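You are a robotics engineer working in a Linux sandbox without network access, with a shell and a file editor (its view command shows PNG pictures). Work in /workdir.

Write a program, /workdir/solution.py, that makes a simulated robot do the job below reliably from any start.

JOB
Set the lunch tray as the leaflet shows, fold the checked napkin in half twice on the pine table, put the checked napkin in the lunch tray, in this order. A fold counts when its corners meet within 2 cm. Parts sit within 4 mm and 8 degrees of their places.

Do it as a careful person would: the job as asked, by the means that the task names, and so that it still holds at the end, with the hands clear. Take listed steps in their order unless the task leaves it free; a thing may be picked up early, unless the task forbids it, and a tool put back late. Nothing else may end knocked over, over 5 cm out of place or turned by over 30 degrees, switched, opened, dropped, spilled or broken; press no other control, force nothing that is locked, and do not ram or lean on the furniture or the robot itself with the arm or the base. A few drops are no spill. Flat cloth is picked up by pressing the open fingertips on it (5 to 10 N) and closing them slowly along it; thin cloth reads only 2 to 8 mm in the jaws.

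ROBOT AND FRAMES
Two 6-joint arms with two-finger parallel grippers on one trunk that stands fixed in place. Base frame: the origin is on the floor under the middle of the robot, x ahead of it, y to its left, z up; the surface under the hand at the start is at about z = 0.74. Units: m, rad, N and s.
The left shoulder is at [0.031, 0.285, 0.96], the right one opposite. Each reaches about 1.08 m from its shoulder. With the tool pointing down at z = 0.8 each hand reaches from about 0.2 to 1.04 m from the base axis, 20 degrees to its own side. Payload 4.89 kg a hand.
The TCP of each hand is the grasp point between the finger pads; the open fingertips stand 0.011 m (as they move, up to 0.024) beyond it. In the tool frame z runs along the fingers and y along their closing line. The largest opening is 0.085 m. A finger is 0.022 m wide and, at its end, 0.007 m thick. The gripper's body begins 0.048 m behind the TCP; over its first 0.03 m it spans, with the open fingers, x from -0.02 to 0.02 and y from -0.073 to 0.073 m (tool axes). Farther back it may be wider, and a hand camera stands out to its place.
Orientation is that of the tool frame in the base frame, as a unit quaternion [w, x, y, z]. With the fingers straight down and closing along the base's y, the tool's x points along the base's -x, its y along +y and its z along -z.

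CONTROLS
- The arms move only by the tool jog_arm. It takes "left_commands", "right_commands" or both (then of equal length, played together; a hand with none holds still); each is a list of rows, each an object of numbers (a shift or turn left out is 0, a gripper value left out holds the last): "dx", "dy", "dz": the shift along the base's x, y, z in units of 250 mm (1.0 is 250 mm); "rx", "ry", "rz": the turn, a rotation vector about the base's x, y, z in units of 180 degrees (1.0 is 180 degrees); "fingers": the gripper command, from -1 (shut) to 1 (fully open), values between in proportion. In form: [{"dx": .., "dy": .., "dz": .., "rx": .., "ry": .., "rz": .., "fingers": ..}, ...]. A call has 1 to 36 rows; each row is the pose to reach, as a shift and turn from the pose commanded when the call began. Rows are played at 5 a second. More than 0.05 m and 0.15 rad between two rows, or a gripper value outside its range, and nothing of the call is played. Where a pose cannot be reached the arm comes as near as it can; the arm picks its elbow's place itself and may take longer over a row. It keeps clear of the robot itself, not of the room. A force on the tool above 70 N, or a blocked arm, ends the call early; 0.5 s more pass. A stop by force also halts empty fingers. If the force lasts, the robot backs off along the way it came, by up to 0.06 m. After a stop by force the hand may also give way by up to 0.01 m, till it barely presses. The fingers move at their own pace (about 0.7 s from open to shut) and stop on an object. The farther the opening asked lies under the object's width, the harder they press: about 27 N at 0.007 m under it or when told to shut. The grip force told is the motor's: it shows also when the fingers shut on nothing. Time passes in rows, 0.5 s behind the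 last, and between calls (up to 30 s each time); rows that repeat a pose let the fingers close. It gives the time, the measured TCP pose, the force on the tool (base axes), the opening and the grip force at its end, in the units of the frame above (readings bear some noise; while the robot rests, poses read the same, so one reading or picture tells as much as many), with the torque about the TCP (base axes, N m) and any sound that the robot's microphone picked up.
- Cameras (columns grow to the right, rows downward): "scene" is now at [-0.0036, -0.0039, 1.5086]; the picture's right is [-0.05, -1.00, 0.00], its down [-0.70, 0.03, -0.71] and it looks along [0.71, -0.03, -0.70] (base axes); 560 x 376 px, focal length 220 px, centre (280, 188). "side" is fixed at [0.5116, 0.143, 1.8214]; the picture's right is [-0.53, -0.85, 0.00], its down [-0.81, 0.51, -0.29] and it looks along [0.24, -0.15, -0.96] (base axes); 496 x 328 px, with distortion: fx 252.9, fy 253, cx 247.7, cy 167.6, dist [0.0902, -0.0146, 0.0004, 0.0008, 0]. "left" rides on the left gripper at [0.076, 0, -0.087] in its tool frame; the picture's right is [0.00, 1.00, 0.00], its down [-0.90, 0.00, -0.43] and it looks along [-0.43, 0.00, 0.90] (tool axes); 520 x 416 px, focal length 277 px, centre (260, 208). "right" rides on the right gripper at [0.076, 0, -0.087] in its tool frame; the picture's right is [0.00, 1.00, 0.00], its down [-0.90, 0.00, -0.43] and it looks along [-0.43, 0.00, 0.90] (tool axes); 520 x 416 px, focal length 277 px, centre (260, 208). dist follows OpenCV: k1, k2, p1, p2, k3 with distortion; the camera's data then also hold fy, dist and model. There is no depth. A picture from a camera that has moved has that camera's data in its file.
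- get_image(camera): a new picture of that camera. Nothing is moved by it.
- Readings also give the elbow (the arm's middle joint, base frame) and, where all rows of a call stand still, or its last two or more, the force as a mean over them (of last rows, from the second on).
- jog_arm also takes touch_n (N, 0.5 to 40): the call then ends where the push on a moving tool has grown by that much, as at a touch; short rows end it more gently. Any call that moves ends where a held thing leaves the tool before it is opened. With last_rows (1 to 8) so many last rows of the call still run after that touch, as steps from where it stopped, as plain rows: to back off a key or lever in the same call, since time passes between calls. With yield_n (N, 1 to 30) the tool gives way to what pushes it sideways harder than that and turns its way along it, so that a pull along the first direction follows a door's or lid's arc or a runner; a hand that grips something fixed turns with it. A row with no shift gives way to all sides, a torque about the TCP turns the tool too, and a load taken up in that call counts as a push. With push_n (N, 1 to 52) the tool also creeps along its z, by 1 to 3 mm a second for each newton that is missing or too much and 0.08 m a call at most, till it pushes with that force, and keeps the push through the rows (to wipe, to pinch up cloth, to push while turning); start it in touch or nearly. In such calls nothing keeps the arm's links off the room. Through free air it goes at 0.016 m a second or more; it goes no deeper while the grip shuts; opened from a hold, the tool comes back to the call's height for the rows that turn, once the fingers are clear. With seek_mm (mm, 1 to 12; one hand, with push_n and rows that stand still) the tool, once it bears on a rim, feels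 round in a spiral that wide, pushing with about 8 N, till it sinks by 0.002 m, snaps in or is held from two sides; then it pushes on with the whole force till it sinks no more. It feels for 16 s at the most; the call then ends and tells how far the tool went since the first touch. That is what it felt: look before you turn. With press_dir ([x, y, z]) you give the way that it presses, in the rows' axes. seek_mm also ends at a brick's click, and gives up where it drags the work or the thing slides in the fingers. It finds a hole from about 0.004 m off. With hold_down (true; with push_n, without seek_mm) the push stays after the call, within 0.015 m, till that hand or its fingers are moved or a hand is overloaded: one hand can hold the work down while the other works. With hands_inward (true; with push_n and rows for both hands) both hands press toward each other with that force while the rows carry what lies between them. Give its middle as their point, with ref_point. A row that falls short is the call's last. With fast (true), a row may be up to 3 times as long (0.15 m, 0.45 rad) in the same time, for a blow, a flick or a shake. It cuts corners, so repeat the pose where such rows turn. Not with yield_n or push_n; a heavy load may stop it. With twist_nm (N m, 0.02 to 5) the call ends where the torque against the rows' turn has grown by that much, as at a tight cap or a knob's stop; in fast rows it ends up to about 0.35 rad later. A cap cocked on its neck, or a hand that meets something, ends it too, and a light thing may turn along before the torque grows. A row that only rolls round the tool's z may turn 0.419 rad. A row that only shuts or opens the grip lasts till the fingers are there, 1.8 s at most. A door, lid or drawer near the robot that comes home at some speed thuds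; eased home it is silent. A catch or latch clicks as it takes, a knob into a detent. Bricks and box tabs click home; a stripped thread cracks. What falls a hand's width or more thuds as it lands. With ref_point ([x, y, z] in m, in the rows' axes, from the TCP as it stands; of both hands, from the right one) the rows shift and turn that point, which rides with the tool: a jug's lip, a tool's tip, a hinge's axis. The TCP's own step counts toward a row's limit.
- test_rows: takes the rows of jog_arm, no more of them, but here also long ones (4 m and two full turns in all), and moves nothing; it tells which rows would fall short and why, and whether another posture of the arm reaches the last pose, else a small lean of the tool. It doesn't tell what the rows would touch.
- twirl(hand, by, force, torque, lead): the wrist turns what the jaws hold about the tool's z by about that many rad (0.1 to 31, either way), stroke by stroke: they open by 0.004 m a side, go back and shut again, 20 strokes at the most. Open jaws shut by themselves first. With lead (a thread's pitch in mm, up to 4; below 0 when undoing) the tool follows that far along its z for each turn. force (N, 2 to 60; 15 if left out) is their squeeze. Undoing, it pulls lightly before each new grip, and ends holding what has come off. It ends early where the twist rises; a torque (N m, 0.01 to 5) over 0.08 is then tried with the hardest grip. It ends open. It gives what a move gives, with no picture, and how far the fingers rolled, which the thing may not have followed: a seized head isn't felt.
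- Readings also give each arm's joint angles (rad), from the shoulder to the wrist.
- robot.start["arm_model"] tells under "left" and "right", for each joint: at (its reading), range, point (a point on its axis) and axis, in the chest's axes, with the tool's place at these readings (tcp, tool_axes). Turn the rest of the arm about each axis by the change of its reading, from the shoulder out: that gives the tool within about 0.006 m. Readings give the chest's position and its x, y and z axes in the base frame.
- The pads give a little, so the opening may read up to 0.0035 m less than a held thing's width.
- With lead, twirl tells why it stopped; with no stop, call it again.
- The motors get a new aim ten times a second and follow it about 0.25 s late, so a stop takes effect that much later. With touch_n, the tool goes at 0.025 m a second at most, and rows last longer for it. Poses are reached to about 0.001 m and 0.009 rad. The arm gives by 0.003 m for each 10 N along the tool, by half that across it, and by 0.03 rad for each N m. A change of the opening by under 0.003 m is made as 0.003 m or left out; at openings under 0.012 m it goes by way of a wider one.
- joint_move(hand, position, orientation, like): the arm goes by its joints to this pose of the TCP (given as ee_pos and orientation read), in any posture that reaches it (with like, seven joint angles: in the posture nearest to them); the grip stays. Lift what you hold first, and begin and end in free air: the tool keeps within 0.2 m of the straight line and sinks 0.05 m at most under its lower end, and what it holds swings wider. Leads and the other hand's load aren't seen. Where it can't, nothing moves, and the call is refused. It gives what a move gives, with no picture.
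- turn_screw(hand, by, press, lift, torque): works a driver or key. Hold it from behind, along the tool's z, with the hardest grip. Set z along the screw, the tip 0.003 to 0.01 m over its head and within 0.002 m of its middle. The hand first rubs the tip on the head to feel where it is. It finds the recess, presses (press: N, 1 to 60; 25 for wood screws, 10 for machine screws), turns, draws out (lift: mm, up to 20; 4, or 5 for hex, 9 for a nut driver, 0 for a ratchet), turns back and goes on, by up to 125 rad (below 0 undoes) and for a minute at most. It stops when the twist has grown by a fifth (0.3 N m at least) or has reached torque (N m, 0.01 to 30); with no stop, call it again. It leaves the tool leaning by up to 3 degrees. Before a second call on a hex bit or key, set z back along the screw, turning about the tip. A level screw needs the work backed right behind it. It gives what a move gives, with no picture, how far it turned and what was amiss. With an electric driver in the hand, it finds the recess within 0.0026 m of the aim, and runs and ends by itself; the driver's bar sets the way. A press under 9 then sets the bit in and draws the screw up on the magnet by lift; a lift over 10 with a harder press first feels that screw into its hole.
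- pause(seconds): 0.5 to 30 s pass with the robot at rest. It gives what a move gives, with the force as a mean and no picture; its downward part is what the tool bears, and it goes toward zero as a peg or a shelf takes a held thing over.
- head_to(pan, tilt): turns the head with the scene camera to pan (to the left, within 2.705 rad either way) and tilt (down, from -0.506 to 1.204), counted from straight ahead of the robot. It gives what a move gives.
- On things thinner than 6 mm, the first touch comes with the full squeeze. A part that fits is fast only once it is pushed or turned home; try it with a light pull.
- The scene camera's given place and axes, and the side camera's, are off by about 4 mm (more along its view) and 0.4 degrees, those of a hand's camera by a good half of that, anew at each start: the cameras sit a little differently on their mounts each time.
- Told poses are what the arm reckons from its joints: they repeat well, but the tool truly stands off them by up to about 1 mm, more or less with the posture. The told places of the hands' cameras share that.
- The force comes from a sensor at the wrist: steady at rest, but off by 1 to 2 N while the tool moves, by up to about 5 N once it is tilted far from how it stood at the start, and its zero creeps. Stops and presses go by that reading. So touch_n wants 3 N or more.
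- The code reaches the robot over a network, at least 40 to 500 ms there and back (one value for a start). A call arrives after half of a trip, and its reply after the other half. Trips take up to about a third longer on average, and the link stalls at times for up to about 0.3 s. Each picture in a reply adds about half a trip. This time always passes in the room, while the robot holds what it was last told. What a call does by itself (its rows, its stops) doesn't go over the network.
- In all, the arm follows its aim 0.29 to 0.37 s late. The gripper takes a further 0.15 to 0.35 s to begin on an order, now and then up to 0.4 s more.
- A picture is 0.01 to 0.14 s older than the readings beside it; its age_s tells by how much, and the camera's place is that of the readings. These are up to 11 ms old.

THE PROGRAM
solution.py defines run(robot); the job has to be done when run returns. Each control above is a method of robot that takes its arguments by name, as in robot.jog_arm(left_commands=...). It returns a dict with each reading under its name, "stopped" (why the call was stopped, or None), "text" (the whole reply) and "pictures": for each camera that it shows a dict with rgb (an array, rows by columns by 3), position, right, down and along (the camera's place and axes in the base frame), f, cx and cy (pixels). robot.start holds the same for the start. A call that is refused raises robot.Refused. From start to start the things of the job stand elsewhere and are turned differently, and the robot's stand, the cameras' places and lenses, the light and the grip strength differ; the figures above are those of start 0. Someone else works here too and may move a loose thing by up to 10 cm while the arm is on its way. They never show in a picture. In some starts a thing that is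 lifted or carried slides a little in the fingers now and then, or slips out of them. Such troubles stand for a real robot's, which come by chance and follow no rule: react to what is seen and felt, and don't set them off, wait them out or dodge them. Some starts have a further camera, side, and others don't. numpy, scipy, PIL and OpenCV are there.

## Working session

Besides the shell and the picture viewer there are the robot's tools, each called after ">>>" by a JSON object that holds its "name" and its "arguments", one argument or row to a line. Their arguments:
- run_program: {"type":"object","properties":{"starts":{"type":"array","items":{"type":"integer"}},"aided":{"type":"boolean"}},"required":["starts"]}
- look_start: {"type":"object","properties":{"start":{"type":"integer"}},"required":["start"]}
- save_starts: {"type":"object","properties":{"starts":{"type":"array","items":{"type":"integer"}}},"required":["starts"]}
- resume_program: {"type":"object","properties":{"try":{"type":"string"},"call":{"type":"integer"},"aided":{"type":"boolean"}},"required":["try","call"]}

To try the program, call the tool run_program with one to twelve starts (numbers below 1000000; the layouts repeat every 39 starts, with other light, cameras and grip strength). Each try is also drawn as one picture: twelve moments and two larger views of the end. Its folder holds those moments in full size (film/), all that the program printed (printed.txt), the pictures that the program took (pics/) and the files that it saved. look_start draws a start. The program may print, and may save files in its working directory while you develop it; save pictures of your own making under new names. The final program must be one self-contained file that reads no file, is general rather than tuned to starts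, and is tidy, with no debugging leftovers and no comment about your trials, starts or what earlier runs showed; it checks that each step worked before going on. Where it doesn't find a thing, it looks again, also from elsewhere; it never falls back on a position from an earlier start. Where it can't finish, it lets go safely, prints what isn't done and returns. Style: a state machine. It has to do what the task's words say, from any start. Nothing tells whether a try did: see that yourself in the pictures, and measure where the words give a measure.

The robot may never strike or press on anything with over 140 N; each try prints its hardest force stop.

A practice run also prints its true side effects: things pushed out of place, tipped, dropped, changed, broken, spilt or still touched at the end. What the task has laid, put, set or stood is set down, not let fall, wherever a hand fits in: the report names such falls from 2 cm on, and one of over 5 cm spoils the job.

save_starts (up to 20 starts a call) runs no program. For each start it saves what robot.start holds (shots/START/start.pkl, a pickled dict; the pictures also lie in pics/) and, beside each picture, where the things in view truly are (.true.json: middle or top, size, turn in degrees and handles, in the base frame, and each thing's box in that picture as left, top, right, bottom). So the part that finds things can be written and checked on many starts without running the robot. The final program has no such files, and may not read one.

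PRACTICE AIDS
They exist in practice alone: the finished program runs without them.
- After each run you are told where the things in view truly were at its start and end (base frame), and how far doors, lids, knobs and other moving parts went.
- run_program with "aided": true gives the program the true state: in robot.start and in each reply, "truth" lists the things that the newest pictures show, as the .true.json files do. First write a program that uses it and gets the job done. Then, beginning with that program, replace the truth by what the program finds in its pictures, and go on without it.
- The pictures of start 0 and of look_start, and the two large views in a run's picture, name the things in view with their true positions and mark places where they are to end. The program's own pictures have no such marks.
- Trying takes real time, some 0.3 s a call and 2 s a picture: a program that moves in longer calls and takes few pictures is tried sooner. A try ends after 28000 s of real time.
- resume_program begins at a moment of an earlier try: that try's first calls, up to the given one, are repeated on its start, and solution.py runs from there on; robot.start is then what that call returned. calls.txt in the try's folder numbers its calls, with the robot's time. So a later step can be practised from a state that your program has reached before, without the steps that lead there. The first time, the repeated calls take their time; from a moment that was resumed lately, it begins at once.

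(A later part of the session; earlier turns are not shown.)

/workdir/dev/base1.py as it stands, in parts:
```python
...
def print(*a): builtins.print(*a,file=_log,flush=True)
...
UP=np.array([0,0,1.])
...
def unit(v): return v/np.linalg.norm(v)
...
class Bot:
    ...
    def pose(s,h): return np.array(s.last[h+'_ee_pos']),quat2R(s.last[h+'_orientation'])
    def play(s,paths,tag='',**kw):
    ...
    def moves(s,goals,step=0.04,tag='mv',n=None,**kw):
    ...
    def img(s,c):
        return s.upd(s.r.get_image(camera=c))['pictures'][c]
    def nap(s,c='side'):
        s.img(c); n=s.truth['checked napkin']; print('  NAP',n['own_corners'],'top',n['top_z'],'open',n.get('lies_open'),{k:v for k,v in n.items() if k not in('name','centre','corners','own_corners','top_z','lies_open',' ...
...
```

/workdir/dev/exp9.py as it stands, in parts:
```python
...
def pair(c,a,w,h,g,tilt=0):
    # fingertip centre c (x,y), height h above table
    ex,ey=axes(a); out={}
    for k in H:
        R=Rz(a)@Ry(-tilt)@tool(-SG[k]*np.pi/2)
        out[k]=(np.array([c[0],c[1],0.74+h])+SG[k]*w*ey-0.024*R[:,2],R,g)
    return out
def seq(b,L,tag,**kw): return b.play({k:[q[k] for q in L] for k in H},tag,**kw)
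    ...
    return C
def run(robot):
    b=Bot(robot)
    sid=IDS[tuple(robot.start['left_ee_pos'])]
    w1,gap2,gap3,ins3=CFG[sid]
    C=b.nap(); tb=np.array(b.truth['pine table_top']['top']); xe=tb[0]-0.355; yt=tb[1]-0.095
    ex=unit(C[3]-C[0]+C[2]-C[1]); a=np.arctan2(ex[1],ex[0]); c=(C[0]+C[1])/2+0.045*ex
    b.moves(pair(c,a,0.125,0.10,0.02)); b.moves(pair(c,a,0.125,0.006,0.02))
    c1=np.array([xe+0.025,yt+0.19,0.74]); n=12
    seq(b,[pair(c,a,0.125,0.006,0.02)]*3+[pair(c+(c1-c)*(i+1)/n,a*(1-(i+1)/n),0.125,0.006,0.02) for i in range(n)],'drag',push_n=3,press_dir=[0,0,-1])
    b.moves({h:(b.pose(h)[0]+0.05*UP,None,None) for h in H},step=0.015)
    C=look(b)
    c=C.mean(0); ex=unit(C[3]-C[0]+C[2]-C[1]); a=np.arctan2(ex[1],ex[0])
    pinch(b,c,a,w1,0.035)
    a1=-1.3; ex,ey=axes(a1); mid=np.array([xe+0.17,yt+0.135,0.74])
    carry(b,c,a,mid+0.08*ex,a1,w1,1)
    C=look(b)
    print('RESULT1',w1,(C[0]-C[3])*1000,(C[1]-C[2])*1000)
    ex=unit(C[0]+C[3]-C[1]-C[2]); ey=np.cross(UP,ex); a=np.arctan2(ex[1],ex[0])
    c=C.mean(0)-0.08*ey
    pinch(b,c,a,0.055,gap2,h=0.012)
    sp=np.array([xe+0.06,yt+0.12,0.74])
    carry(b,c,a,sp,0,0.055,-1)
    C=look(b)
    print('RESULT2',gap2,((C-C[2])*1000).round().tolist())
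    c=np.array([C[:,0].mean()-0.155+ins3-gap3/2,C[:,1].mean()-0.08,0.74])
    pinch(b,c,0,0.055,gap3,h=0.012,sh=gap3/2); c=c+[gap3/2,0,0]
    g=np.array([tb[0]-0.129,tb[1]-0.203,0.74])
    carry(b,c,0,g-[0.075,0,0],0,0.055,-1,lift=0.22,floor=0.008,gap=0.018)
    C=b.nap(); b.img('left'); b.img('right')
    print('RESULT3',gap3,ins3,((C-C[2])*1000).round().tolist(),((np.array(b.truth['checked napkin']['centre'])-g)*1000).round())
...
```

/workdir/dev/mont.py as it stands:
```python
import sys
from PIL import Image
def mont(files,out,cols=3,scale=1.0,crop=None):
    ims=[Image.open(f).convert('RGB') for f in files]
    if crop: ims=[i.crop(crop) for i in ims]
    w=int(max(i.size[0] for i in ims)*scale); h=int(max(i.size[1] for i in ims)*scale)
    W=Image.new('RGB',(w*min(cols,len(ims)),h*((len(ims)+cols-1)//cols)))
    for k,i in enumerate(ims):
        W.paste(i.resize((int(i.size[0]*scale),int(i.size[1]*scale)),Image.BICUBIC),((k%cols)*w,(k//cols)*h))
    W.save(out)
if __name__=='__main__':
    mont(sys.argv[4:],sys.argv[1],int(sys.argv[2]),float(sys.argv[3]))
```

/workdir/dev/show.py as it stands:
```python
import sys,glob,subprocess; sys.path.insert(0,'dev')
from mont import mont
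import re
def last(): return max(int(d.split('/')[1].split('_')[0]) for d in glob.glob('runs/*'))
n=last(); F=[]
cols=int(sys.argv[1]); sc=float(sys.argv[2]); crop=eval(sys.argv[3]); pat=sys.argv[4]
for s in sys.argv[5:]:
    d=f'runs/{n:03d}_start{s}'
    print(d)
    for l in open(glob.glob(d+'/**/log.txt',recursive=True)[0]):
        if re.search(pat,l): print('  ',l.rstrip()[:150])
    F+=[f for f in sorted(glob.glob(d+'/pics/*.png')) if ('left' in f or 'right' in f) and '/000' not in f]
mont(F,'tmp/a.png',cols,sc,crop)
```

>>> {"name": "run_program", "arguments": {
  "starts": [18,4,12,30],
  "aided": true
}}

```text
start 18: the program ran to its end; ended at 126 s after 62 calls; force stops 0; side effects: none; picture: runs/013_start18/film.png
truly, at the start (base frame, m): olive jar middle [0.589, -0.348, 0.766], turned 166.0 degrees; tiramisu jar middle [0.544, -0.04, 0.771], turned 24.0 degrees; small glass middle [0.588, -0.421, 0.777], turned -95.0 degrees; lemonade bottle middle [0.789, -0.385, 0.809], turned 47.0 degrees; salt cellar middle [0.706, -0.325, 0.768], turned 158.0 degrees; pepper pot middle [0.531, -0.266, 0.768], turned -74.0 degrees; checked napkin middle [0.695, 0.271, 0.74], its own corners [[0.544, 0.453, 0.741], [0.517, 0.131, 0.741], [0.838, 0.097, 0.741], [0.865, 0.419, 0.741]], 100% lying open; pine table top [0.842, 0.08, 0.74], turned -90.0 degrees; lunch tray top [0.713, -0.123, 0.746], turned -90.0 degrees; lunch tray middle [0.744, -0.145, 0.754], turned -90.0 degrees
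truly, at the end (base frame, m): olive jar middle [0.589, -0.348, 0.766], turned 166.0 degrees; tiramisu jar middle [0.522, -0.059, 0.771], turned 34.0 degrees; small glass middle [0.588, -0.421, 0.777], turned -95.0 degrees; lemonade bottle middle [0.789, -0.385, 0.809], turned 47.0 degrees; salt cellar middle [0.706, -0.325, 0.768], turned 158.0 degrees; pepper pot middle [0.531, -0.266, 0.768], turned -74.0 degrees; checked napkin middle [0.714, -0.083, 0.764], its own corners [[0.774, -0.048, 0.753], [0.753, -0.035, 0.747], [0.675, -0.044, 0.747], [0.768, -0.095, 0.748]], 21% lying open; pine table top [0.842, 0.08, 0.74], turned -90.0 degrees; lunch tray top [0.713, -0.123, 0.746], turned -90.0 degrees; lunch tray middle [0.744, -0.145, 0.754], turned -90.0 degrees; leaflet middle [1.042, 0.009, 0.873], turned -85.0 degrees

start 4: the program ran to its end; ended at 143 s after 62 calls; force stops 1, the hardest at 70 N; side effects: none; picture: runs/013_start4/film.png
truly, at the start (base frame, m): olive jar middle [0.563, -0.043, 0.766], turned -111.0 degrees; tiramisu jar middle [0.584, 0.066, 0.771], turned 125.0 degrees; small glass middle [0.746, -0.319, 0.777], turned -148.0 degrees; lemonade bottle middle [0.881, -0.256, 0.809], turned -165.0 degrees; salt cellar middle [0.621, -0.066, 0.768], turned -88.0 degrees; pepper pot middle [0.7, -0.234, 0.768], turned 63.0 degrees; checked napkin middle [0.794, 0.347, 0.74], its own corners [[0.645, 0.531, 0.741], [0.614, 0.209, 0.741], [0.935, 0.171, 0.741], [0.966, 0.493, 0.741]], 100% lying open; pine table top [0.892, 0.18, 0.74], turned -90.0 degrees; lunch tray top [0.763, -0.023, 0.746], turned -90.0 degrees; lunch tray middle [0.794, -0.045, 0.754], turned -90.0 degrees
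truly, at the end (base frame, m): olive jar middle [0.563, -0.043, 0.766], turned -111.0 degrees; tiramisu jar middle [0.597, 0.058, 0.771], turned 139.0 degrees; small glass middle [0.746, -0.319, 0.777], turned -148.0 degrees; lemonade bottle middle [0.881, -0.256, 0.809], turned -165.0 degrees; salt cellar middle [0.621, -0.066, 0.768], turned -88.0 degrees; pepper pot middle [0.7, -0.234, 0.768], turned 63.0 degrees; checked napkin middle [0.667, 0.178, 0.75], its own corners [[0.722, 0.255, 0.741], [0.724, 0.28, 0.741], [0.703, 0.158, 0.741], [0.753, 0.16, 0.741]], 30% lying open; pine table top [0.892, 0.18, 0.74], turned -90.0 degrees; lunch tray top [0.763, -0.023, 0.746], turned -90.0 degrees; lunch tray middle [0.794, -0.045, 0.754], turned -90.0 degrees; leaflet middle [1.065, 0.09, 0.873], turned -85.0 degrees

start 12: the program crashed; ended at 81 s after 36 calls; force stops 0; side effects: lunch napkin is still touched; picture: runs/013_start12/film.png
truly, at the start (base frame, m): olive jar middle [0.698, -0.07, 0.766], turned -90.0 degrees; tiramisu jar middle [0.706, -0.006, 0.771], turned -104.0 degrees; small glass middle [0.761, -0.367, 0.777], turned 0.0 degrees; lemonade bottle middle [0.853, -0.308, 0.809], turned 100.0 degrees; salt cellar middle [0.931, -0.274, 0.768], turned -76.0 degrees; pepper pot middle [0.695, -0.166, 0.768], turned 124.0 degrees; checked napkin middle [0.874, 0.277, 0.74], its own corners [[0.759, 0.484, 0.741], [0.673, 0.172, 0.741], [0.982, 0.079, 0.741], [1.069, 0.391, 0.741]], 100% lying open; pine table top [0.992, 0.13, 0.74], turned -90.0 degrees; lunch tray top [0.863, -0.073, 0.746], turned -90.0 degrees
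truly, at the end (base frame, m): olive jar middle [0.698, -0.07, 0.766], turned -90.0 degrees; tiramisu jar middle [0.706, -0.006, 0.771], turned -104.0 degrees; small glass middle [0.761, -0.367, 0.777], turned 0.0 degrees; lemonade bottle middle [0.853, -0.308, 0.809], turned 100.0 degrees; salt cellar middle [0.931, -0.274, 0.768], turned -76.0 degrees; pepper pot middle [0.695, -0.166, 0.768], turned 124.0 degrees; checked napkin middle [0.807, 0.156, 0.749], its own corners [[0.907, 0.283, 0.741], [0.671, 0.215, 0.741], [0.661, 0.192, 0.741], [0.912, 0.26, 0.741]], 45% lying open; pine table top [0.992, 0.13, 0.74], turned -90.0 degrees; lunch tray top [0.863, -0.073, 0.746], turned -90.0 degrees; lunch tray middle [0.894, -0.095, 0.754], turned -90.0 degrees; leaflet middle [1.184, 0.138, 0.873], turned -93.0 degrees
Traceback (most recent call last):
  File "solution.py", line 120, in run
    carry(b,c,a,sp,0,0.055,-1)
    ~~~~~^^^^^^^^^^^^^^^^^^^^^
  File "solution.py", line 87, in carry
    seq(b,[pair(c0+(cm-c0)*(i+1)/n,a0+(a1-a0)*(i+1)/n,w,lift,0) for i in range(n)],'turn'); b.nap()
    ~~~^^^^^^^^^^^^^^^^^^^^^^^^^^^^^^^^^^^^^^^^^^^^^^^^^^^^^^^^^^^^^^^^^^^^^^^^^^^^^^^^^^^
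  File "solution.py", line 76, in seq
    def seq(b,L,tag,**kw): return b.play({k:[q[k] for q in L] for k in H},tag,**kw)
                                  ~~~~~~^^^^^^^^^^^^^^^^^^^^^^^^^^^^^^^^^^^^^^^^^^^
  File "solution.py", line 36, in play
    rep=s.upd(s.r.jog_arm(**cm,**kw))
              ~~~~~~~~~~~^^^^^^^^^^^
Refused: row 1 steps farther than a row can; nothing moved

start 30: the program crashed; ended at 111 s after 56 calls; force stops 0; side effects: lunch napkin is still touched; picture: runs/013_start30/film.png
truly, at the start (base frame, m): olive jar middle [0.607, -0.153, 0.766], turned -106.0 degrees; tiramisu jar middle [0.584, -0.238, 0.771], turned 163.0 degrees; small glass middle [0.678, -0.473, 0.777], turned -105.0 degrees; lemonade bottle middle [0.818, -0.486, 0.809], turned 110.0 degrees; salt cellar middle [0.626, -0.371, 0.768], turned 4.0 degrees; pepper pot middle [0.908, -0.375, 0.768], turned 63.0 degrees; checked napkin middle [0.769, 0.175, 0.74], its own corners [[0.546, 0.252, 0.741], [0.688, -0.038, 0.741], [0.981, 0.099, 0.741], [0.838, 0.389, 0.741]], 100% lying open; pine table top [0.892, 0.03, 0.74], turned -90.0 degrees; lunch tray top [0.763, -0.173, 0.746], turned -90.0 degrees; lunch tray middle [0.794, -0.195, 0.754], turned -90.0 degrees
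truly, at the end (base frame, m): olive jar middle [0.607, -0.153, 0.766], turned -106.0 degrees; tiramisu jar middle [0.584, -0.238, 0.771], turned 163.0 degrees; small glass middle [0.678, -0.473, 0.777], turned -105.0 degrees; lemonade bottle middle [0.818, -0.486, 0.809], turned 110.0 degrees; salt cellar middle [0.626, -0.371, 0.768], turned 4.0 degrees; pepper pot middle [0.908, -0.375, 0.768], turned 63.0 degrees; checked napkin middle [0.798, -0.122, 0.894], its own corners [[0.811, -0.033, 0.817], [0.801, -0.042, 0.82], [0.812, -0.072, 0.796], [0.808, -0.055, 0.819]], 6% lying open; pine table top [0.892, 0.03, 0.74], turned -90.0 degrees; lunch tray top [0.763, -0.173, 0.746], turned -90.0 degrees; lunch tray middle [0.794, -0.195, 0.754], turned -90.0 degrees; leaflet middle [1.115, -0.055, 0.873], turned -94.0 degrees
Traceback (most recent call last):
  File "solution.py", line 126, in run
    carry(b,c,0,g-[0.075,0,0],0,0.055,-1,lift=0.22,floor=0.008,gap=0.018)
    ~~~~~^^^^^^^^^^^^^^^^^^^^^^^^^^^^^^^^^^^^^^^^^^^^^^^^^^^^^^^^^^^^^^^^
  File "solution.py", line 89, in carry
    seq(b,[pair(cm+d*s*ex,a1,w,h,0) for s,h in pts],'lay'); b.nap()
    ~~~^^^^^^^^^^^^^^^^^^^^^^^^^^^^^^^^^^^^^^^^^^^^^^^^^^^
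  File "solution.py", line 76, in seq
    def seq(b,L,tag,**kw): return b.play({k:[q[k] for q in L] for k in H},tag,**kw)
                                  ~~~~~~^^^^^^^^^^^^^^^^^^^^^^^^^^^^^^^^^^^^^^^^^^^
  File "solution.py", line 36, in play
    rep=s.upd(s.r.jog_arm(**cm,**kw))
              ~~~~~~~~~~~^^^^^^^^^^^
Refused: row 1 steps farther than a row can; nothing moved
```

```bash
cd /workdir && python3 dev/show.py 8 0.45 None "RESULT|pinch" 18 4 12 30
```

```text
runs/013_start18
   pinch l [0.6271 0.3027 0.77  ] -> [0.6274, 0.302, 0.7658] None t 38.5 F [-1.0, 0.4, 7.1] gap 0.0039 3.5 wall 55.8
   pinch r [0.6299 0.0528 0.77  ] -> [0.6302, 0.053, 0.7654] None t 38.5 F [1.2, -0.9, 7.4] gap 0.0015 26.7 wall 55.8
   RESULT1 0.125 [ 0. 17.  0.] [ 2. 11.  1.]
   pinch l [0.6484 0.1528 0.776 ] -> [0.6492, 0.1519, 0.766] None t 80.0 F [-1.7, -0.1, 8.5] gap 0.0021 23.6 wall 37.8
   pinch r [0.6767 0.0465 0.776 ] -> [0.678, 0.0469, 0.766] None t 80.0 F [-1.3, 0.3, 6.5] gap 0.006 4.1 wall 37.8
   RESULT2 0.05 [[84.0, 138.0, 0.0], [58.0, 132.0, -1.0], [0.0, 0.0, 0.0], [103.0, 17.0, 4.0]]
   pinch l [0.5443 0.0877 0.776 ] -> [0.5442, 0.088, 0.766] None t 110.2 F [-2.6, 0.1, 8.8] gap 0.0084 25.8 wall 13.4
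   pinch r [ 0.5443 -0.0223  0.776 ] -> [0.5433, -0.0209, 0.7792] None t 110.2 F [-1.0, 2.7, 7.9] gap 0.0492 2.1 wall 13.4
   RESULT3 0.04 0.025 [[99.0, -4.0, 6.0], [78.0, 9.0, 0.0], [0.0, 0.0, 0.0], [93.0, -51.0, 1.0]] [ 1. 40. 24.]
runs/013_start4
   pinch l [0.6839 0.406  0.77  ] -> [0.6844, 0.4055, 0.7652] None t 43.9 F [0.0, -0.2, 8.3] gap 0.0016 44.6 wall 61.7
   pinch r [0.6846 0.156  0.77  ] -> [0.6849, 0.1567, 0.7652] None t 43.9 F [1.3, -0.6, 7.6] gap 0.0016 44.9 wall 61.7
   RESULT1 0.125 [ 4. 18.  1.] [ 0. 11.  0.]
   pinch l [0.6981 0.2536 0.776 ] -> [0.6993, 0.2533, 0.766] None t 86.2 F [0.6, -0.9, 6.5] gap 0.0016 45.0 wall 21.4
   pinch r [0.7271 0.1475 0.776 ] -> [0.7272, 0.1485, 0.7656] None t 86.2 F [-0.4, 2.1, 7.5] gap 0.0019 44.6 wall 21.4
   RESULT2 0.04 [[19.0, 97.0, 0.0], [21.0, 122.0, 0.0], [0.0, 0.0, 0.0], [50.0, 2.0, 0.0]]
   pinch l [0.5855 0.1883 0.776 ] -> [0.5651, 0.1872, 0.792] stopped in row 2 (right hand): the held thing left the tool; the commanded pose is now the m
   pinch r [0.5855 0.0783 0.776 ] -> [0.5748, 0.0801, 0.8169] stopped in row 2 (right hand): the held thing left the tool; the commanded pose is now the 
   RESULT3 0.04 0.015 [[19.0, 97.0, 0.0], [21.0, 122.0, 0.0], [0.0, 0.0, 0.0], [50.0, 2.0, 0.0]] [-96. 201.  10.]
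runs/013_start12
   pinch l [0.7837 0.3582 0.77  ] -> [0.7842, 0.3571, 0.7651] None t 34.8 F [-1.5, 0.1, 7.9] gap 0.0015 32.9 wall 20.1
   pinch r [0.7818 0.1083 0.77  ] -> [0.7825, 0.1088, 0.7648] None t 34.8 F [0.7, -0.7, 6.7] gap 0.0015 33.2 wall 20.1
   RESULT1 0.125 [ 0. 23.  0.] [-3. 14.  0.]
   pinch l [0.7995 0.2022 0.776 ] -> [0.7999, 0.2014, 0.7661] None t 79.0 F [0.9, -2.1, 7.0] gap 0.0027 13.2 wall 41.6
   pinch r [0.8292 0.0963 0.776 ] -> [0.8293, 0.0961, 0.7655] None t 79.0 F [-0.4, 0.9, 6.5] gap 0.0084 32.8 wall 41.6
runs/013_start30
   pinch l [0.6805 0.25   0.77  ] -> [0.6807, 0.25, 0.7653] None t 31.0 F [-0.2, -0.1, 7.0] gap 0.0015 32.3 wall 19.4
   pinch r [ 0.6805 -0.      0.77  ] -> [0.6808, 0.0008, 0.7654] None t 31.0 F [1.1, 0.3, 7.2] gap 0.0015 31.5 wall 19.4
   RESULT1 0.125 [ 6. 18.  0.] [-8.  2.  0.]
   pinch l [0.7013 0.1058 0.776 ] -> [0.7023, 0.1049, 0.7665] None t 72.9 F [-0.4, -1.5, 6.4] gap 0.0033 7.4 wall 42.6
   pinch r [ 0.7288 -0.0007  0.776 ] -> [0.7292, -0.0004, 0.7659] None t 72.9 F [-0.8, 1.7, 7.5] gap 0.0024 23.8 wall 42.6
   RESULT2 0.05 [[0.0, 25.0, 0.0], [-26.0, 22.0, 0.0], [0.0, 0.0, 0.0], [-9.0, 7.0, 0.0]]
   pinch l [0.5922 0.0985 0.776 ] -> [0.5917, 0.0978, 0.7681] None t 103.8 F [-2.1, -1.4, 7.6] gap 0.0073 6.3 wall 15.9
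   pinch r [ 0.5922 -0.0115  0.776 ] -> [0.5917, -0.0109, 0.768] None t 103.8 F [-2.2, 1.5, 6.4] gap 0.0073 7.4 wall 15.9
```

View /workdir/tmp/a.png

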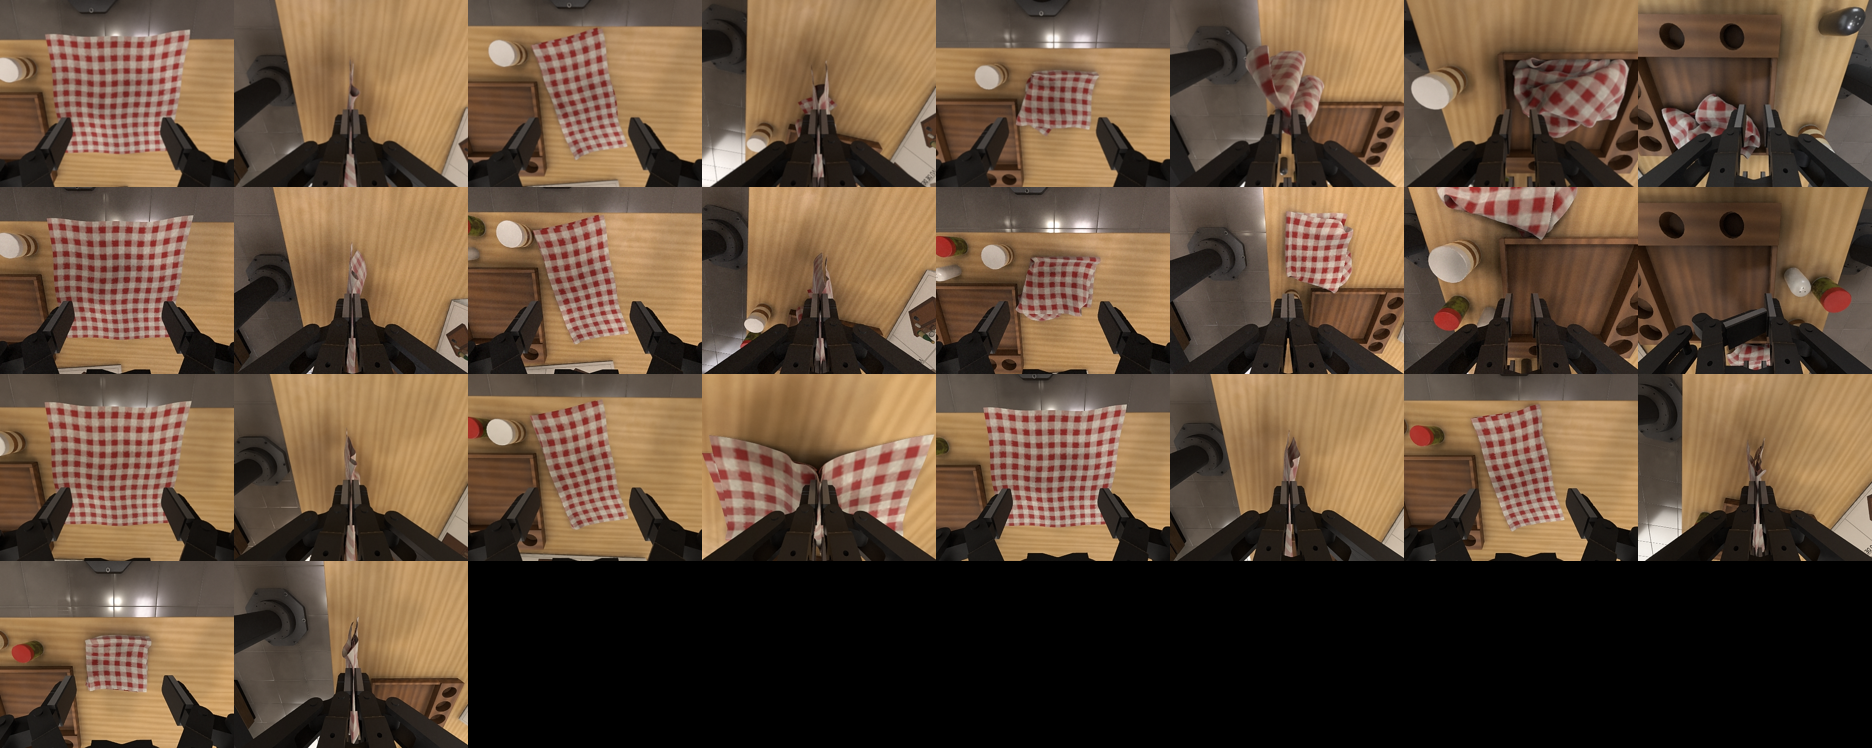

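```bash
cd /workdir && for s in 18 4 30 12; do echo == $s; awk '/RESULT1/{f=1} f' runs/013_start$s/log.txt | grep -v "^mv" | head -14 | cut -c1-175; done; cat runs/013_start30/calls.txt | cut -c1-100 | sed -n 18,36p
```

```text
== 18
RESULT1 0.125 [ 0. 17.  0.] [ 2. 11.  1.]
pinch l [0.6484 0.1528 0.776 ] -> [0.6492, 0.1519, 0.766] None t 80.0 F [-1.7, -0.1, 8.5] gap 0.0021 23.6 wall 37.8
pinch r [0.6767 0.0465 0.776 ] -> [0.678, 0.0469, 0.766] None t 80.0 F [-1.3, 0.3, 6.5] gap 0.006 4.1 wall 37.8
lift l [0.6484 0.1528 0.944 ] -> [0.6472, 0.1534, 0.9404] None t 82.7 F [0.1, -0.3, -0.2] gap 0.0021 23.7 wall 12.6
lift r [0.6767 0.0465 0.944 ] -> [0.6754, 0.0459, 0.9406] None t 82.7 F [-0.3, -0.1, -0.5] gap 0.0021 27.1 wall 12.6
  NAP [[0.644, 0.183, 0.768], [0.63, 0.173, 0.768], [0.614, 0.059, 0.741], [0.717, 0.077, 0.741]] top 0.929 open 0.12 {}
turn l [0.707 0.16  0.944] -> [0.7073, 0.1604, 0.9443] None t 84.3 F [0.1, -0.5, 0.0] gap 0.0021 23.8 wall 7.0
turn r [0.707 0.05  0.944] -> [0.7074, 0.0503, 0.9439] None t 84.3 F [-0.7, 0.3, 0.0] gap 0.0021 26.7 wall 7.0
  NAP [[0.715, 0.192, 0.772], [0.691, 0.185, 0.772], [0.642, 0.06, 0.741], [0.719, 0.077, 0.741]] top 0.932 open 0.12 {}
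lay l [0.547 0.16  0.774] -> [0.5473, 0.1596, 0.7738] None t 88.3 F [-0.3, -0.3, 0.4] gap 0.0021 23.9 wall 22.2
lay r [0.547 0.05  0.774] -> [0.5465, 0.0501, 0.7745] None t 88.3 F [-0.1, -0.5, 1.7] gap 0.0021 26.3 wall 22.2
  NAP [[0.696, 0.177, 0.741], [0.671, 0.173, 0.741], [0.613, 0.041, 0.741], [0.716, 0.058, 0.745]] top 0.778 open 0.29 {}
  NAP [[0.697, 0.179, 0.741], [0.671, 0.173, 0.74], [0.613, 0.041, 0.741], [0.716, 0.058, 0.745]] top 0.777 open 0.29 {}
  NAP [[0.697, 0.179, 0.741], [0.671, 0.173, 0.74], [0.613, 0.041, 0.741], [0.716, 0.058, 0.745]] top 0.777 open 0.29 {}
== 4
RESULT1 0.125 [ 4. 18.  1.] [ 0. 11.  0.]
pinch l [0.6981 0.2536 0.776 ] -> [0.6993, 0.2533, 0.766] None t 86.2 F [0.6, -0.9, 6.5] gap 0.0016 45.0 wall 21.4
pinch r [0.7271 0.1475 0.776 ] -> [0.7272, 0.1485, 0.7656] None t 86.2 F [-0.4, 2.1, 7.5] gap 0.0019 44.6 wall 21.4
lift l [0.6981 0.2536 0.944 ] -> [0.697, 0.2538, 0.9406] None t 89.1 F [0.3, -0.5, -0.1] gap 0.0016 45.0 wall 16.9
lift r [0.7271 0.1475 0.944 ] -> [0.727, 0.1471, 0.9399] None t 89.1 F [-0.8, 0.2, -0.3] gap 0.0019 45.1 wall 16.9
  NAP [[0.711, 0.269, 0.768], [0.692, 0.27, 0.768], [0.687, 0.158, 0.741], [0.756, 0.16, 0.741]] top 0.929 open 0.12 {}
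turn l [0.757 0.26  0.944] -> [0.7573, 0.2595, 0.9436] None t 91.6 F [-0.2, -0.4, 0.1] gap 0.0016 44.3 wall 7.1
turn r [0.757 0.15  0.944] -> [0.7512, 0.149, 0.9436] None t 91.6 F [0.0, 0.9, -0.4] gap 0.0019 44.4 wall 7.1
  NAP [[0.771, 0.269, 0.77], [0.758, 0.276, 0.771], [0.712, 0.158, 0.741], [0.755, 0.154, 0.74]] top 0.933 open 0.11 {}
lay l [0.597 0.26  0.774] -> [0.5966, 0.2601, 0.7744] None t 96.1 F [0.2, -0.4, 0.5] gap 0.0016 44.9 wall 23.9
lay r [0.597 0.15  0.774] -> [0.5978, 0.1494, 0.7747] None t 96.1 F [0.8, 0.3, 1.4] gap 0.0019 44.9 wall 23.9
  NAP [[0.723, 0.255, 0.741], [0.724, 0.28, 0.741], [0.704, 0.158, 0.741], [0.753, 0.16, 0.741]] top 0.778 open 0.28 {}
  NAP [[0.722, 0.255, 0.741], [0.724, 0.28, 0.741], [0.703, 0.158, 0.741], [0.753, 0.16, 0.741]] top 0.777 open 0.29 {}
  NAP [[0.722, 0.255, 0.741], [0.724, 0.28, 0.741], [0.703, 0.158, 0.741], [0.753, 0.16, 0.741]] top 0.777 open 0.29 {}
== 30
RESULT1 0.125 [ 6. 18.  0.] [-8.  2.  0.]
pinch l [0.7013 0.1058 0.776 ] -> [0.7023, 0.1049, 0.7665] None t 72.9 F [-0.4, -1.5, 6.4] gap 0.0033 7.4 wall 42.6
pinch r [ 0.7288 -0.0007  0.776 ] -> [0.7292, -0.0004, 0.7659] None t 72.9 F [-0.8, 1.7, 7.5] gap 0.0024 23.8 wall 42.6
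lift l [0.7013 0.1058 0.944 ] -> [0.7004, 0.1063, 0.9406] None t 75.6 F [0.5, -3.2, -0.2] gap 0.0033 7.4 wall 14.9
lift r [ 0.7288 -0.0007  0.944 ] -> [0.7277, -0.001, 0.9406] None t 75.6 F [-1.0, 3.3, -0.7] gap 0.0024 23.3 wall 14.9
  NAP [[0.696, 0.131, 0.777], [0.672, 0.119, 0.772], [0.691, 0.103, 0.754], [0.697, 0.115, 0.781]] top 0.932 open 0.07 {}
turn l [0.757 0.11  0.944] -> [0.7573, 0.1096, 0.9433] None t 77.3 F [-0.1, -1.8, 0.2] gap 0.0033 6.3 wall 6.2
turn r [ 0.757 -0.     0.944] -> [0.7574, 0.0, 0.9437] None t 77.3 F [-0.3, 1.7, -0.3] gap 0.0024 23.4 wall 6.2
  NAP [[0.762, 0.134, 0.779], [0.743, 0.13, 0.774], [0.753, 0.108, 0.757], [0.758, 0.119, 0.783]] top 0.935 open 0.06 {}
lay l [0.597 0.11  0.774] -> [0.597, 0.1098, 0.7748] None t 81.4 F [0.4, -1.9, 1.0] gap 0.0033 6.6 wall 24.7
lay r [ 0.597 -0.     0.774] -> [0.5975, 0.0003, 0.775] None t 81.4 F [0.4, 2.4, 1.8] gap 0.0024 24.0 wall 24.7
  NAP [[0.735, 0.135, 0.741], [0.71, 0.133, 0.741], [0.736, 0.111, 0.741], [0.726, 0.117, 0.741]] top 0.767 open 0.24 {}
  NAP [[0.736, 0.135, 0.741], [0.71, 0.132, 0.741], [0.736, 0.11, 0.741], [0.727, 0.117, 0.741]] top 0.772 open 0.25 {}
  NAP [[0.736, 0.135, 0.741], [0.71, 0.132, 0.741], [0.736, 0.11, 0.741], [0.727, 0.117, 0.741]] top 0.772 open 0.25 {}
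== 12
RESULT1 0.125 [ 0. 23.  0.] [-3. 14.  0.]
pinch l [0.7995 0.2022 0.776 ] -> [0.7999, 0.2014, 0.7661] None t 79.0 F [0.9, -2.1, 7.0] gap 0.0027 13.2 wall 41.6
pinch r [0.8292 0.0963 0.776 ] -> [0.8293, 0.0961, 0.7655] None t 79.0 F [-0.4, 0.9, 6.5] gap 0.0084 32.8 wall 41.6
lift l [0.7995 0.2022 0.944 ] -> [0.7985, 0.2028, 0.7957] None t 80.2 F [0.7, -2.2, -0.8] gap 0.0027 12.9 wall 8.0
lift r [0.8292 0.0963 0.944 ] -> [0.8279, 0.0957, 0.7773] None t 80.2 F [-0.8, 1.9, 0.3] gap 0.0076 30.4 wall 8.0
  NAP [[0.907, 0.283, 0.741], [0.671, 0.215, 0.741], [0.661, 0.192, 0.741], [0.912, 0.26, 0.741]] top 0.797 open 0.45 {}
18 38.0 s jog_arm
19 38.1 s get_image
20 42.1 s jog_arm
21 42.2 s get_image
22 44.0 s jog_arm
23 46.0 s jog_arm
24 46.1 s get_image
25 48.8 s jog_arm
26 54.1 s jog_arm
27 54.2 s get_image
28 54.4 s get_image
29 57.8 s jog_arm
30 61.6 s jog_arm
31 62.9 s jog_arm
32 72.9 s jog_arm
33 75.6 s jog_arm
34 75.7 s get_image
35 75.9 s get_image
36 77.3 s jog_arm
```

```bash
cd /workdir && python3 dev/mont.py tmp/a.png 3 1.0 $(ls runs/013_start18/pics/*left.png | sed -n 5,6p) $(ls runs/013_start4/pics/*left.png | sed -n 5p) $(ls runs/013_start30/pics/*left.png | sed -n 5,7p)
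```

```text
(no output)
```

View /workdir/tmp/a.png

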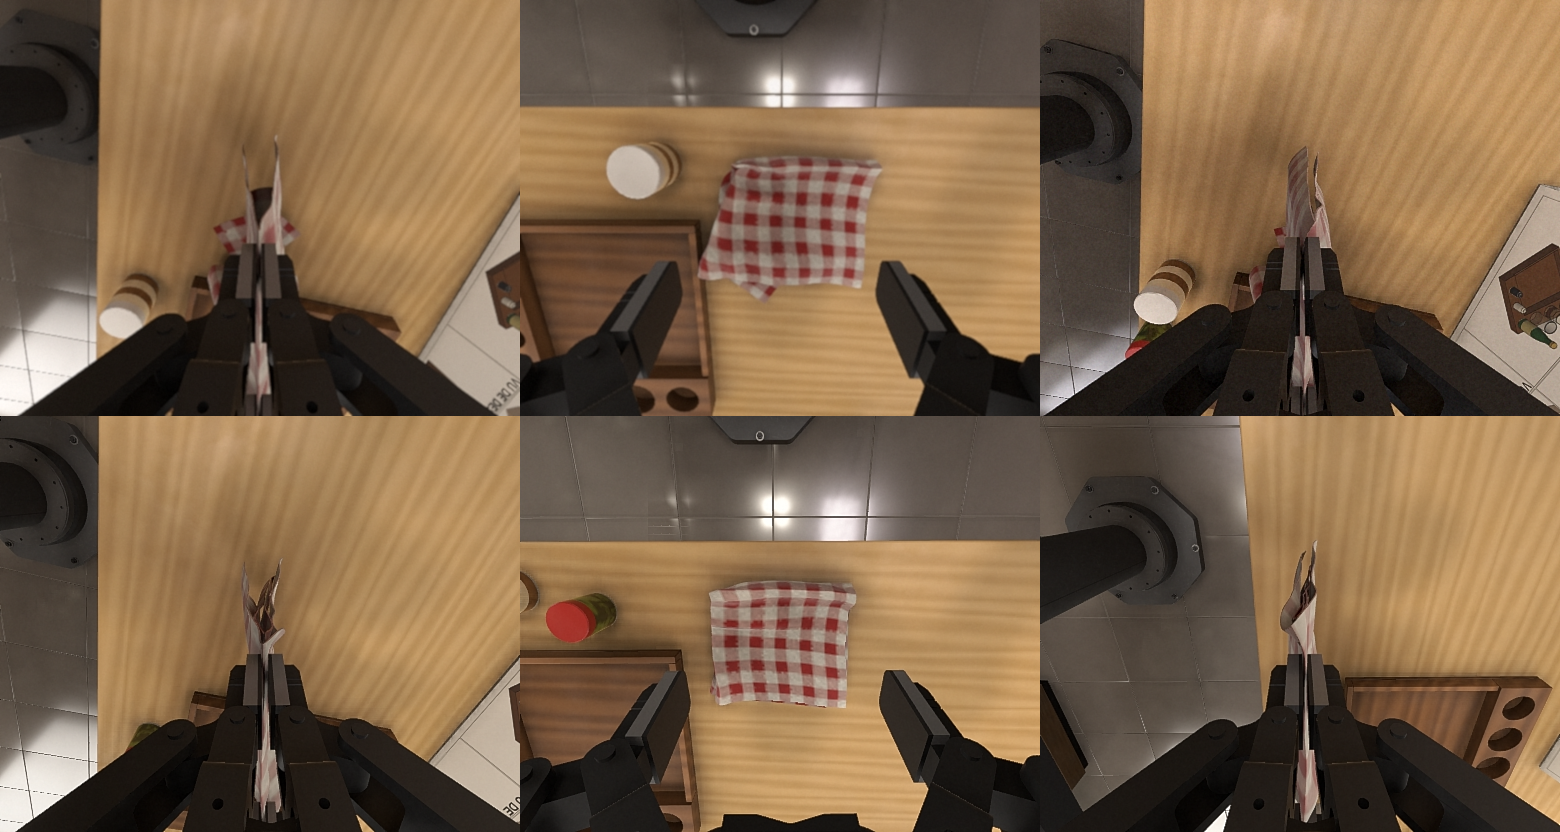

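```bash
cd /workdir && python3 - <<'EOF'
s=open('dev/exp9.py').read()
open('dev/cl.py','w').write(s[:s.index('def run(robot)')])
EOF
cat > dev/exp10.py <<'EOF'
def run(robot):
    b=Bot(robot); import random,os
    rng=random.Random(os.urandom(8))
    L=[(4,0.05,7),(12,0.05,7),(20,0.05,7),(7,0.05,20),(7,0.05,3),(2,0.05,7),(7,0.05,7)]
    rng.shuffle(L)
    for push,gap,n in L:
        C=b.nap()
        ex=unit(C[0]+C[3]-C[1]-C[2]); ey=np.cross(UP,ex); a=np.arctan2(ex[1],ex[0])
        c=C.mean(0)-0.08*ey; w=0.056; h=0.012
        b.moves(pair(c,a,w,0.05,gap)); b.moves(pair(c,a,w,0.006,gap))
        seq(b,[pair(c,a,w,0.006,gap)]*3+[pair(c,a,w,0.006,gap*max(0,1-(i+1)/n)) for i in range(n+1)],'pinch',push_n=push,press_dir=[0,0,-1])
        g=b.last['left_finger_gap'],b.last['right_finger_gap']
        C1=b.nap(); b.img('left')
        span=lambda C:np.array([(C[0]-C[1])@ex,(C[3]-C[2])@ex])*1000
        P={k:b.pose(k) for k in H}
        b.play({k:[(*P[k],0)]*2+[(*P[k],(gap+0.006)*(i+1)/8) for i in range(8)] for k in H},'unpinch',push_n=push,press_dir=[0,0,-1])
        b.moves({h:(b.pose(h)[0]+0.03*UP,None,None) for h in H},step=0.015)
        print('RESULT',push,gap,n,'span0',span(C).round(),'shrink top,bottom',(span(C)-span(C1)).round(),g)
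EOF
cat dev/base1.py dev/cl.py dev/exp10.py > solution.py
```

```text
(no output)
```

>>> {"name": "resume_program", "arguments": {
  "try": "013_start18",
  "call": 29,
  "aided": true
}}

```text
start 18: the program ran to its end; ended at 220 s after 56 calls; force stops 0; side effects: lunch napkin is still touched; picture: runs/014_start18/film.png
truly, at the start (base frame, m): olive jar middle [0.589, -0.348, 0.766], turned 166.0 degrees; tiramisu jar middle [0.544, -0.04, 0.771], turned 24.0 degrees; small glass middle [0.588, -0.421, 0.777], turned -95.0 degrees; lemonade bottle middle [0.789, -0.385, 0.809], turned 47.0 degrees; salt cellar middle [0.706, -0.325, 0.768], turned 158.0 degrees; pepper pot middle [0.531, -0.266, 0.768], turned -74.0 degrees; checked napkin middle [0.695, 0.271, 0.74], its own corners [[0.544, 0.453, 0.741], [0.517, 0.131, 0.741], [0.838, 0.097, 0.741], [0.865, 0.419, 0.741]], 100% lying open; pine table top [0.842, 0.08, 0.74], turned -90.0 degrees; lunch tray top [0.713, -0.123, 0.746], turned -90.0 degrees; lunch tray middle [0.744, -0.145, 0.754], turned -90.0 degrees
truly, at the end (base frame, m): olive jar middle [0.589, -0.348, 0.766], turned 166.0 degrees; tiramisu jar middle [0.541, -0.052, 0.771], turned 13.0 degrees; small glass middle [0.588, -0.421, 0.777], turned -95.0 degrees; lemonade bottle middle [0.789, -0.385, 0.809], turned 47.0 degrees; salt cellar middle [0.706, -0.325, 0.768], turned 158.0 degrees; pepper pot middle [0.531, -0.266, 0.768], turned -74.0 degrees; checked napkin middle [0.658, 0.101, 0.743], its own corners [[0.768, 0.226, 0.741], [0.509, 0.149, 0.741], [0.502, 0.132, 0.741], [0.786, 0.201, 0.742]], 46% lying open; pine table top [0.842, 0.08, 0.74], turned -90.0 degrees; lunch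 tray top [0.713, -0.123, 0.746], turned -90.0 degrees; lunch tray middle [0.744, -0.145, 0.754], turned -90.0 degrees; leaflet middle [1.042, 0.009, 0.873], turned -85.0 degrees
```

```bash
cd /workdir; python3 dev/show.py 4 0.7 None "RESULT" 18
```

```text
runs/014_start18
   RESULT 12 0.05 7 span0 [323. 323.] shrink top,bottom [50. 47.] (0.0051, 0.0027)
   RESULT 2 0.05 7 span0 [316. 318.] shrink top,bottom [23.  5.] (0.0021, 0.0021)
   RESULT 7 0.05 20 span0 [304. 322.] shrink top,bottom [36. 33.] (0.0051, 0.0039)
   RESULT 7 0.05 7 span0 [300. 321.] shrink top,bottom [35. 35.] (0.0024, 0.0093)
   RESULT 4 0.05 7 span0 [301. 322.] shrink top,bottom [32. 28.] (0.0027, 0.0096)
   RESULT 7 0.05 3 span0 [298. 321.] shrink top,bottom [32. 34.] (0.0105, 0.0027)
   RESULT 20 0.05 7 span0 [296. 319.] shrink top,bottom [32. 33.] (0.0105, 0.0075)
```

View /workdir/tmp/a.png

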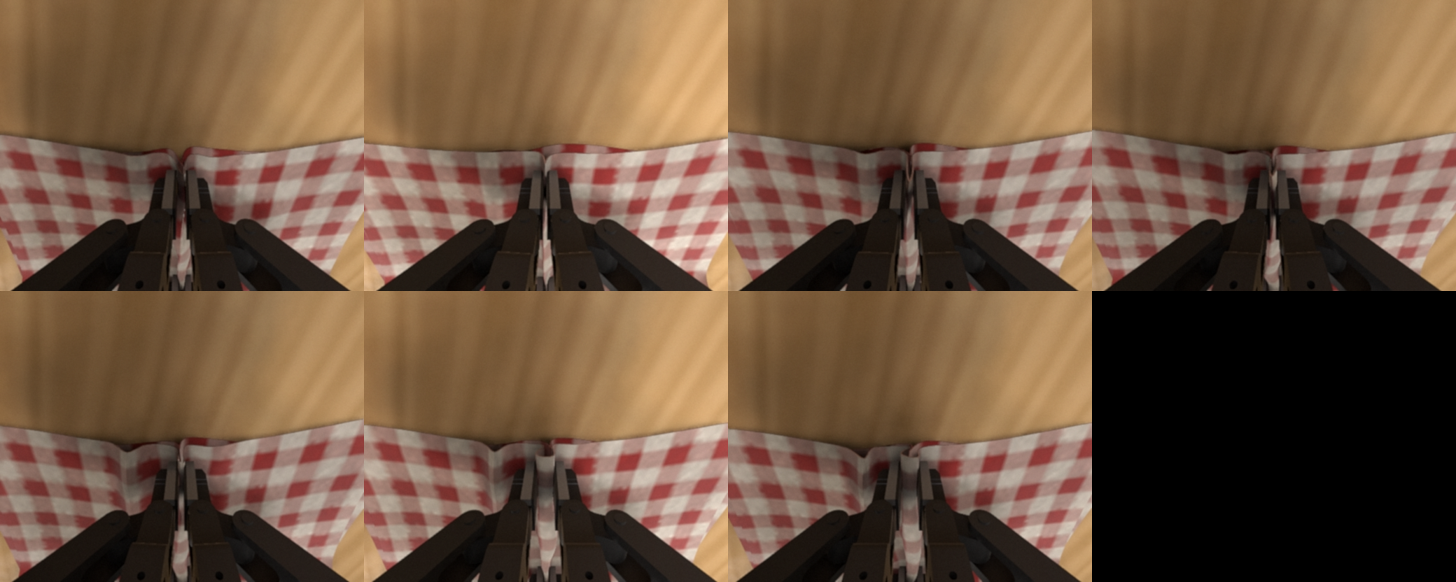

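```bash
cd /workdir && for s in 18 4 30 12; do echo == $s; awk '/RESULT1/{f=1} !f' runs/013_start$s/log.txt | grep "NAP\|drag" | sed -n '2,4p;6,9p' | cut -c1-175; done
```

```text
== 18
drag l [0.512 0.3   0.77 ] -> [0.5117, 0.3, 0.7656] None t 8.7 F [0.6, 0.7, 1.6] gap 0.0201 0.2 wall 17.4
drag r [0.512 0.05  0.77 ] -> [0.5114, 0.0505, 0.7654] None t 8.7 F [0.8, 0.6, 2.1] gap 0.0201 0.0 wall 17.4
  NAP [[0.462, 0.337, 0.736], [0.472, 0.015, 0.74], [0.795, 0.018, 0.741], [0.785, 0.341, 0.741]] top 0.742 open 1.0 {}
  NAP [[0.62, 0.341, 0.766], [0.629, 0.018, 0.769], [0.634, 0.015, 0.767], [0.626, 0.337, 0.772]] top 0.928 open 0.08 {}
  NAP [[0.792, 0.247, 0.77], [0.484, 0.153, 0.773], [0.481, 0.145, 0.771], [0.789, 0.228, 0.777]] top 0.932 open 0.08 {}
  NAP [[0.799, 0.227, 0.741], [0.487, 0.141, 0.741], [0.485, 0.13, 0.741], [0.798, 0.21, 0.741]] top 0.764 open 0.5 {}
  NAP [[0.798, 0.227, 0.741], [0.487, 0.141, 0.742], [0.485, 0.13, 0.741], [0.798, 0.21, 0.741]] top 0.764 open 0.53 {}
== 4
drag l [0.562 0.4   0.77 ] -> [0.5615, 0.3997, 0.7654] None t 9.5 F [1.2, 0.5, 3.6] gap 0.02 0.1 wall 18.7
drag r [0.562 0.15  0.77 ] -> [0.5621, 0.1505, 0.7653] None t 9.5 F [0.8, 1.4, 2.8] gap 0.02 0.0 wall 18.7
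  NAP [[0.519, 0.442, 0.741], [0.526, 0.119, 0.741], [0.85, 0.12, 0.741], [0.842, 0.443, 0.741]] top 0.742 open 1.0 {}
  NAP [[0.681, 0.444, 0.767], [0.682, 0.121, 0.769], [0.692, 0.121, 0.768], [0.694, 0.428, 0.77]] top 0.928 open 0.09 {}
  NAP [[0.844, 0.346, 0.771], [0.537, 0.25, 0.772], [0.535, 0.245, 0.771], [0.836, 0.325, 0.777]] top 0.931 open 0.09 {}
  NAP [[0.848, 0.33, 0.742], [0.537, 0.241, 0.741], [0.537, 0.23, 0.741], [0.844, 0.311, 0.741]] top 0.763 open 0.49 {}
  NAP [[0.848, 0.329, 0.742], [0.537, 0.241, 0.741], [0.537, 0.23, 0.741], [0.844, 0.311, 0.741]] top 0.755 open 0.53 {}
== 30
drag l [0.562 0.25  0.77 ] -> [0.562, 0.2502, 0.7655] None t 9.4 F [0.9, -0.6, 2.8] gap 0.02 0.1 wall 17.3
drag r [0.562 0.    0.77 ] -> [0.562, -0.0006, 0.7657] None t 9.4 F [1.5, 0.7, 2.5] gap 0.0196 0.0 wall 17.3
  NAP [[0.516, 0.286, 0.739], [0.522, -0.036, 0.74], [0.845, -0.037, 0.741], [0.839, 0.287, 0.741]] top 0.742 open 1.0 {}
  NAP [[0.673, 0.29, 0.769], [0.677, -0.033, 0.768], [0.685, -0.035, 0.767], [0.686, 0.275, 0.773]] top 0.928 open 0.09 {}
  NAP [[0.844, 0.195, 0.771], [0.534, 0.104, 0.772], [0.534, 0.096, 0.77], [0.838, 0.176, 0.777]] top 0.931 open 0.08 {}
  NAP [[0.849, 0.179, 0.741], [0.54, 0.092, 0.741], [0.548, 0.09, 0.741], [0.843, 0.161, 0.741]] top 0.763 open 0.48 {}
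  NAP [[0.849, 0.178, 0.741], [0.54, 0.092, 0.741], [0.548, 0.09, 0.741], [0.843, 0.16, 0.741]] top 0.754 open 0.51 {}
== 12
drag l [0.662 0.35  0.77 ] -> [0.6619, 0.3492, 0.7655] None t 11.8 F [1.1, 0.8, 1.8] gap 0.0205 0.0 wall 16.7
drag r [0.662 0.1   0.77 ] -> [0.6615, 0.0998, 0.7653] None t 11.8 F [-0.3, 1.0, 2.6] gap 0.0201 0.0 wall 16.7
  NAP [[0.62, 0.394, 0.741], [0.622, 0.075, 0.74], [0.946, 0.07, 0.741], [0.943, 0.394, 0.741]] top 0.743 open 1.0 {}
  NAP [[0.777, 0.397, 0.767], [0.777, 0.074, 0.769], [0.782, 0.074, 0.767], [0.78, 0.38, 0.77]] top 0.928 open 0.09 {}
  NAP [[0.942, 0.301, 0.771], [0.635, 0.201, 0.774], [0.634, 0.196, 0.771], [0.936, 0.284, 0.777]] top 0.933 open 0.09 {}
  NAP [[0.947, 0.281, 0.741], [0.636, 0.191, 0.741], [0.639, 0.176, 0.741], [0.947, 0.258, 0.741]] top 0.776 open 0.46 {}
  NAP [[0.947, 0.281, 0.741], [0.637, 0.19, 0.741], [0.64, 0.176, 0.741], [0.947, 0.258, 0.741]] top 0.758 open 0.53 {}
```

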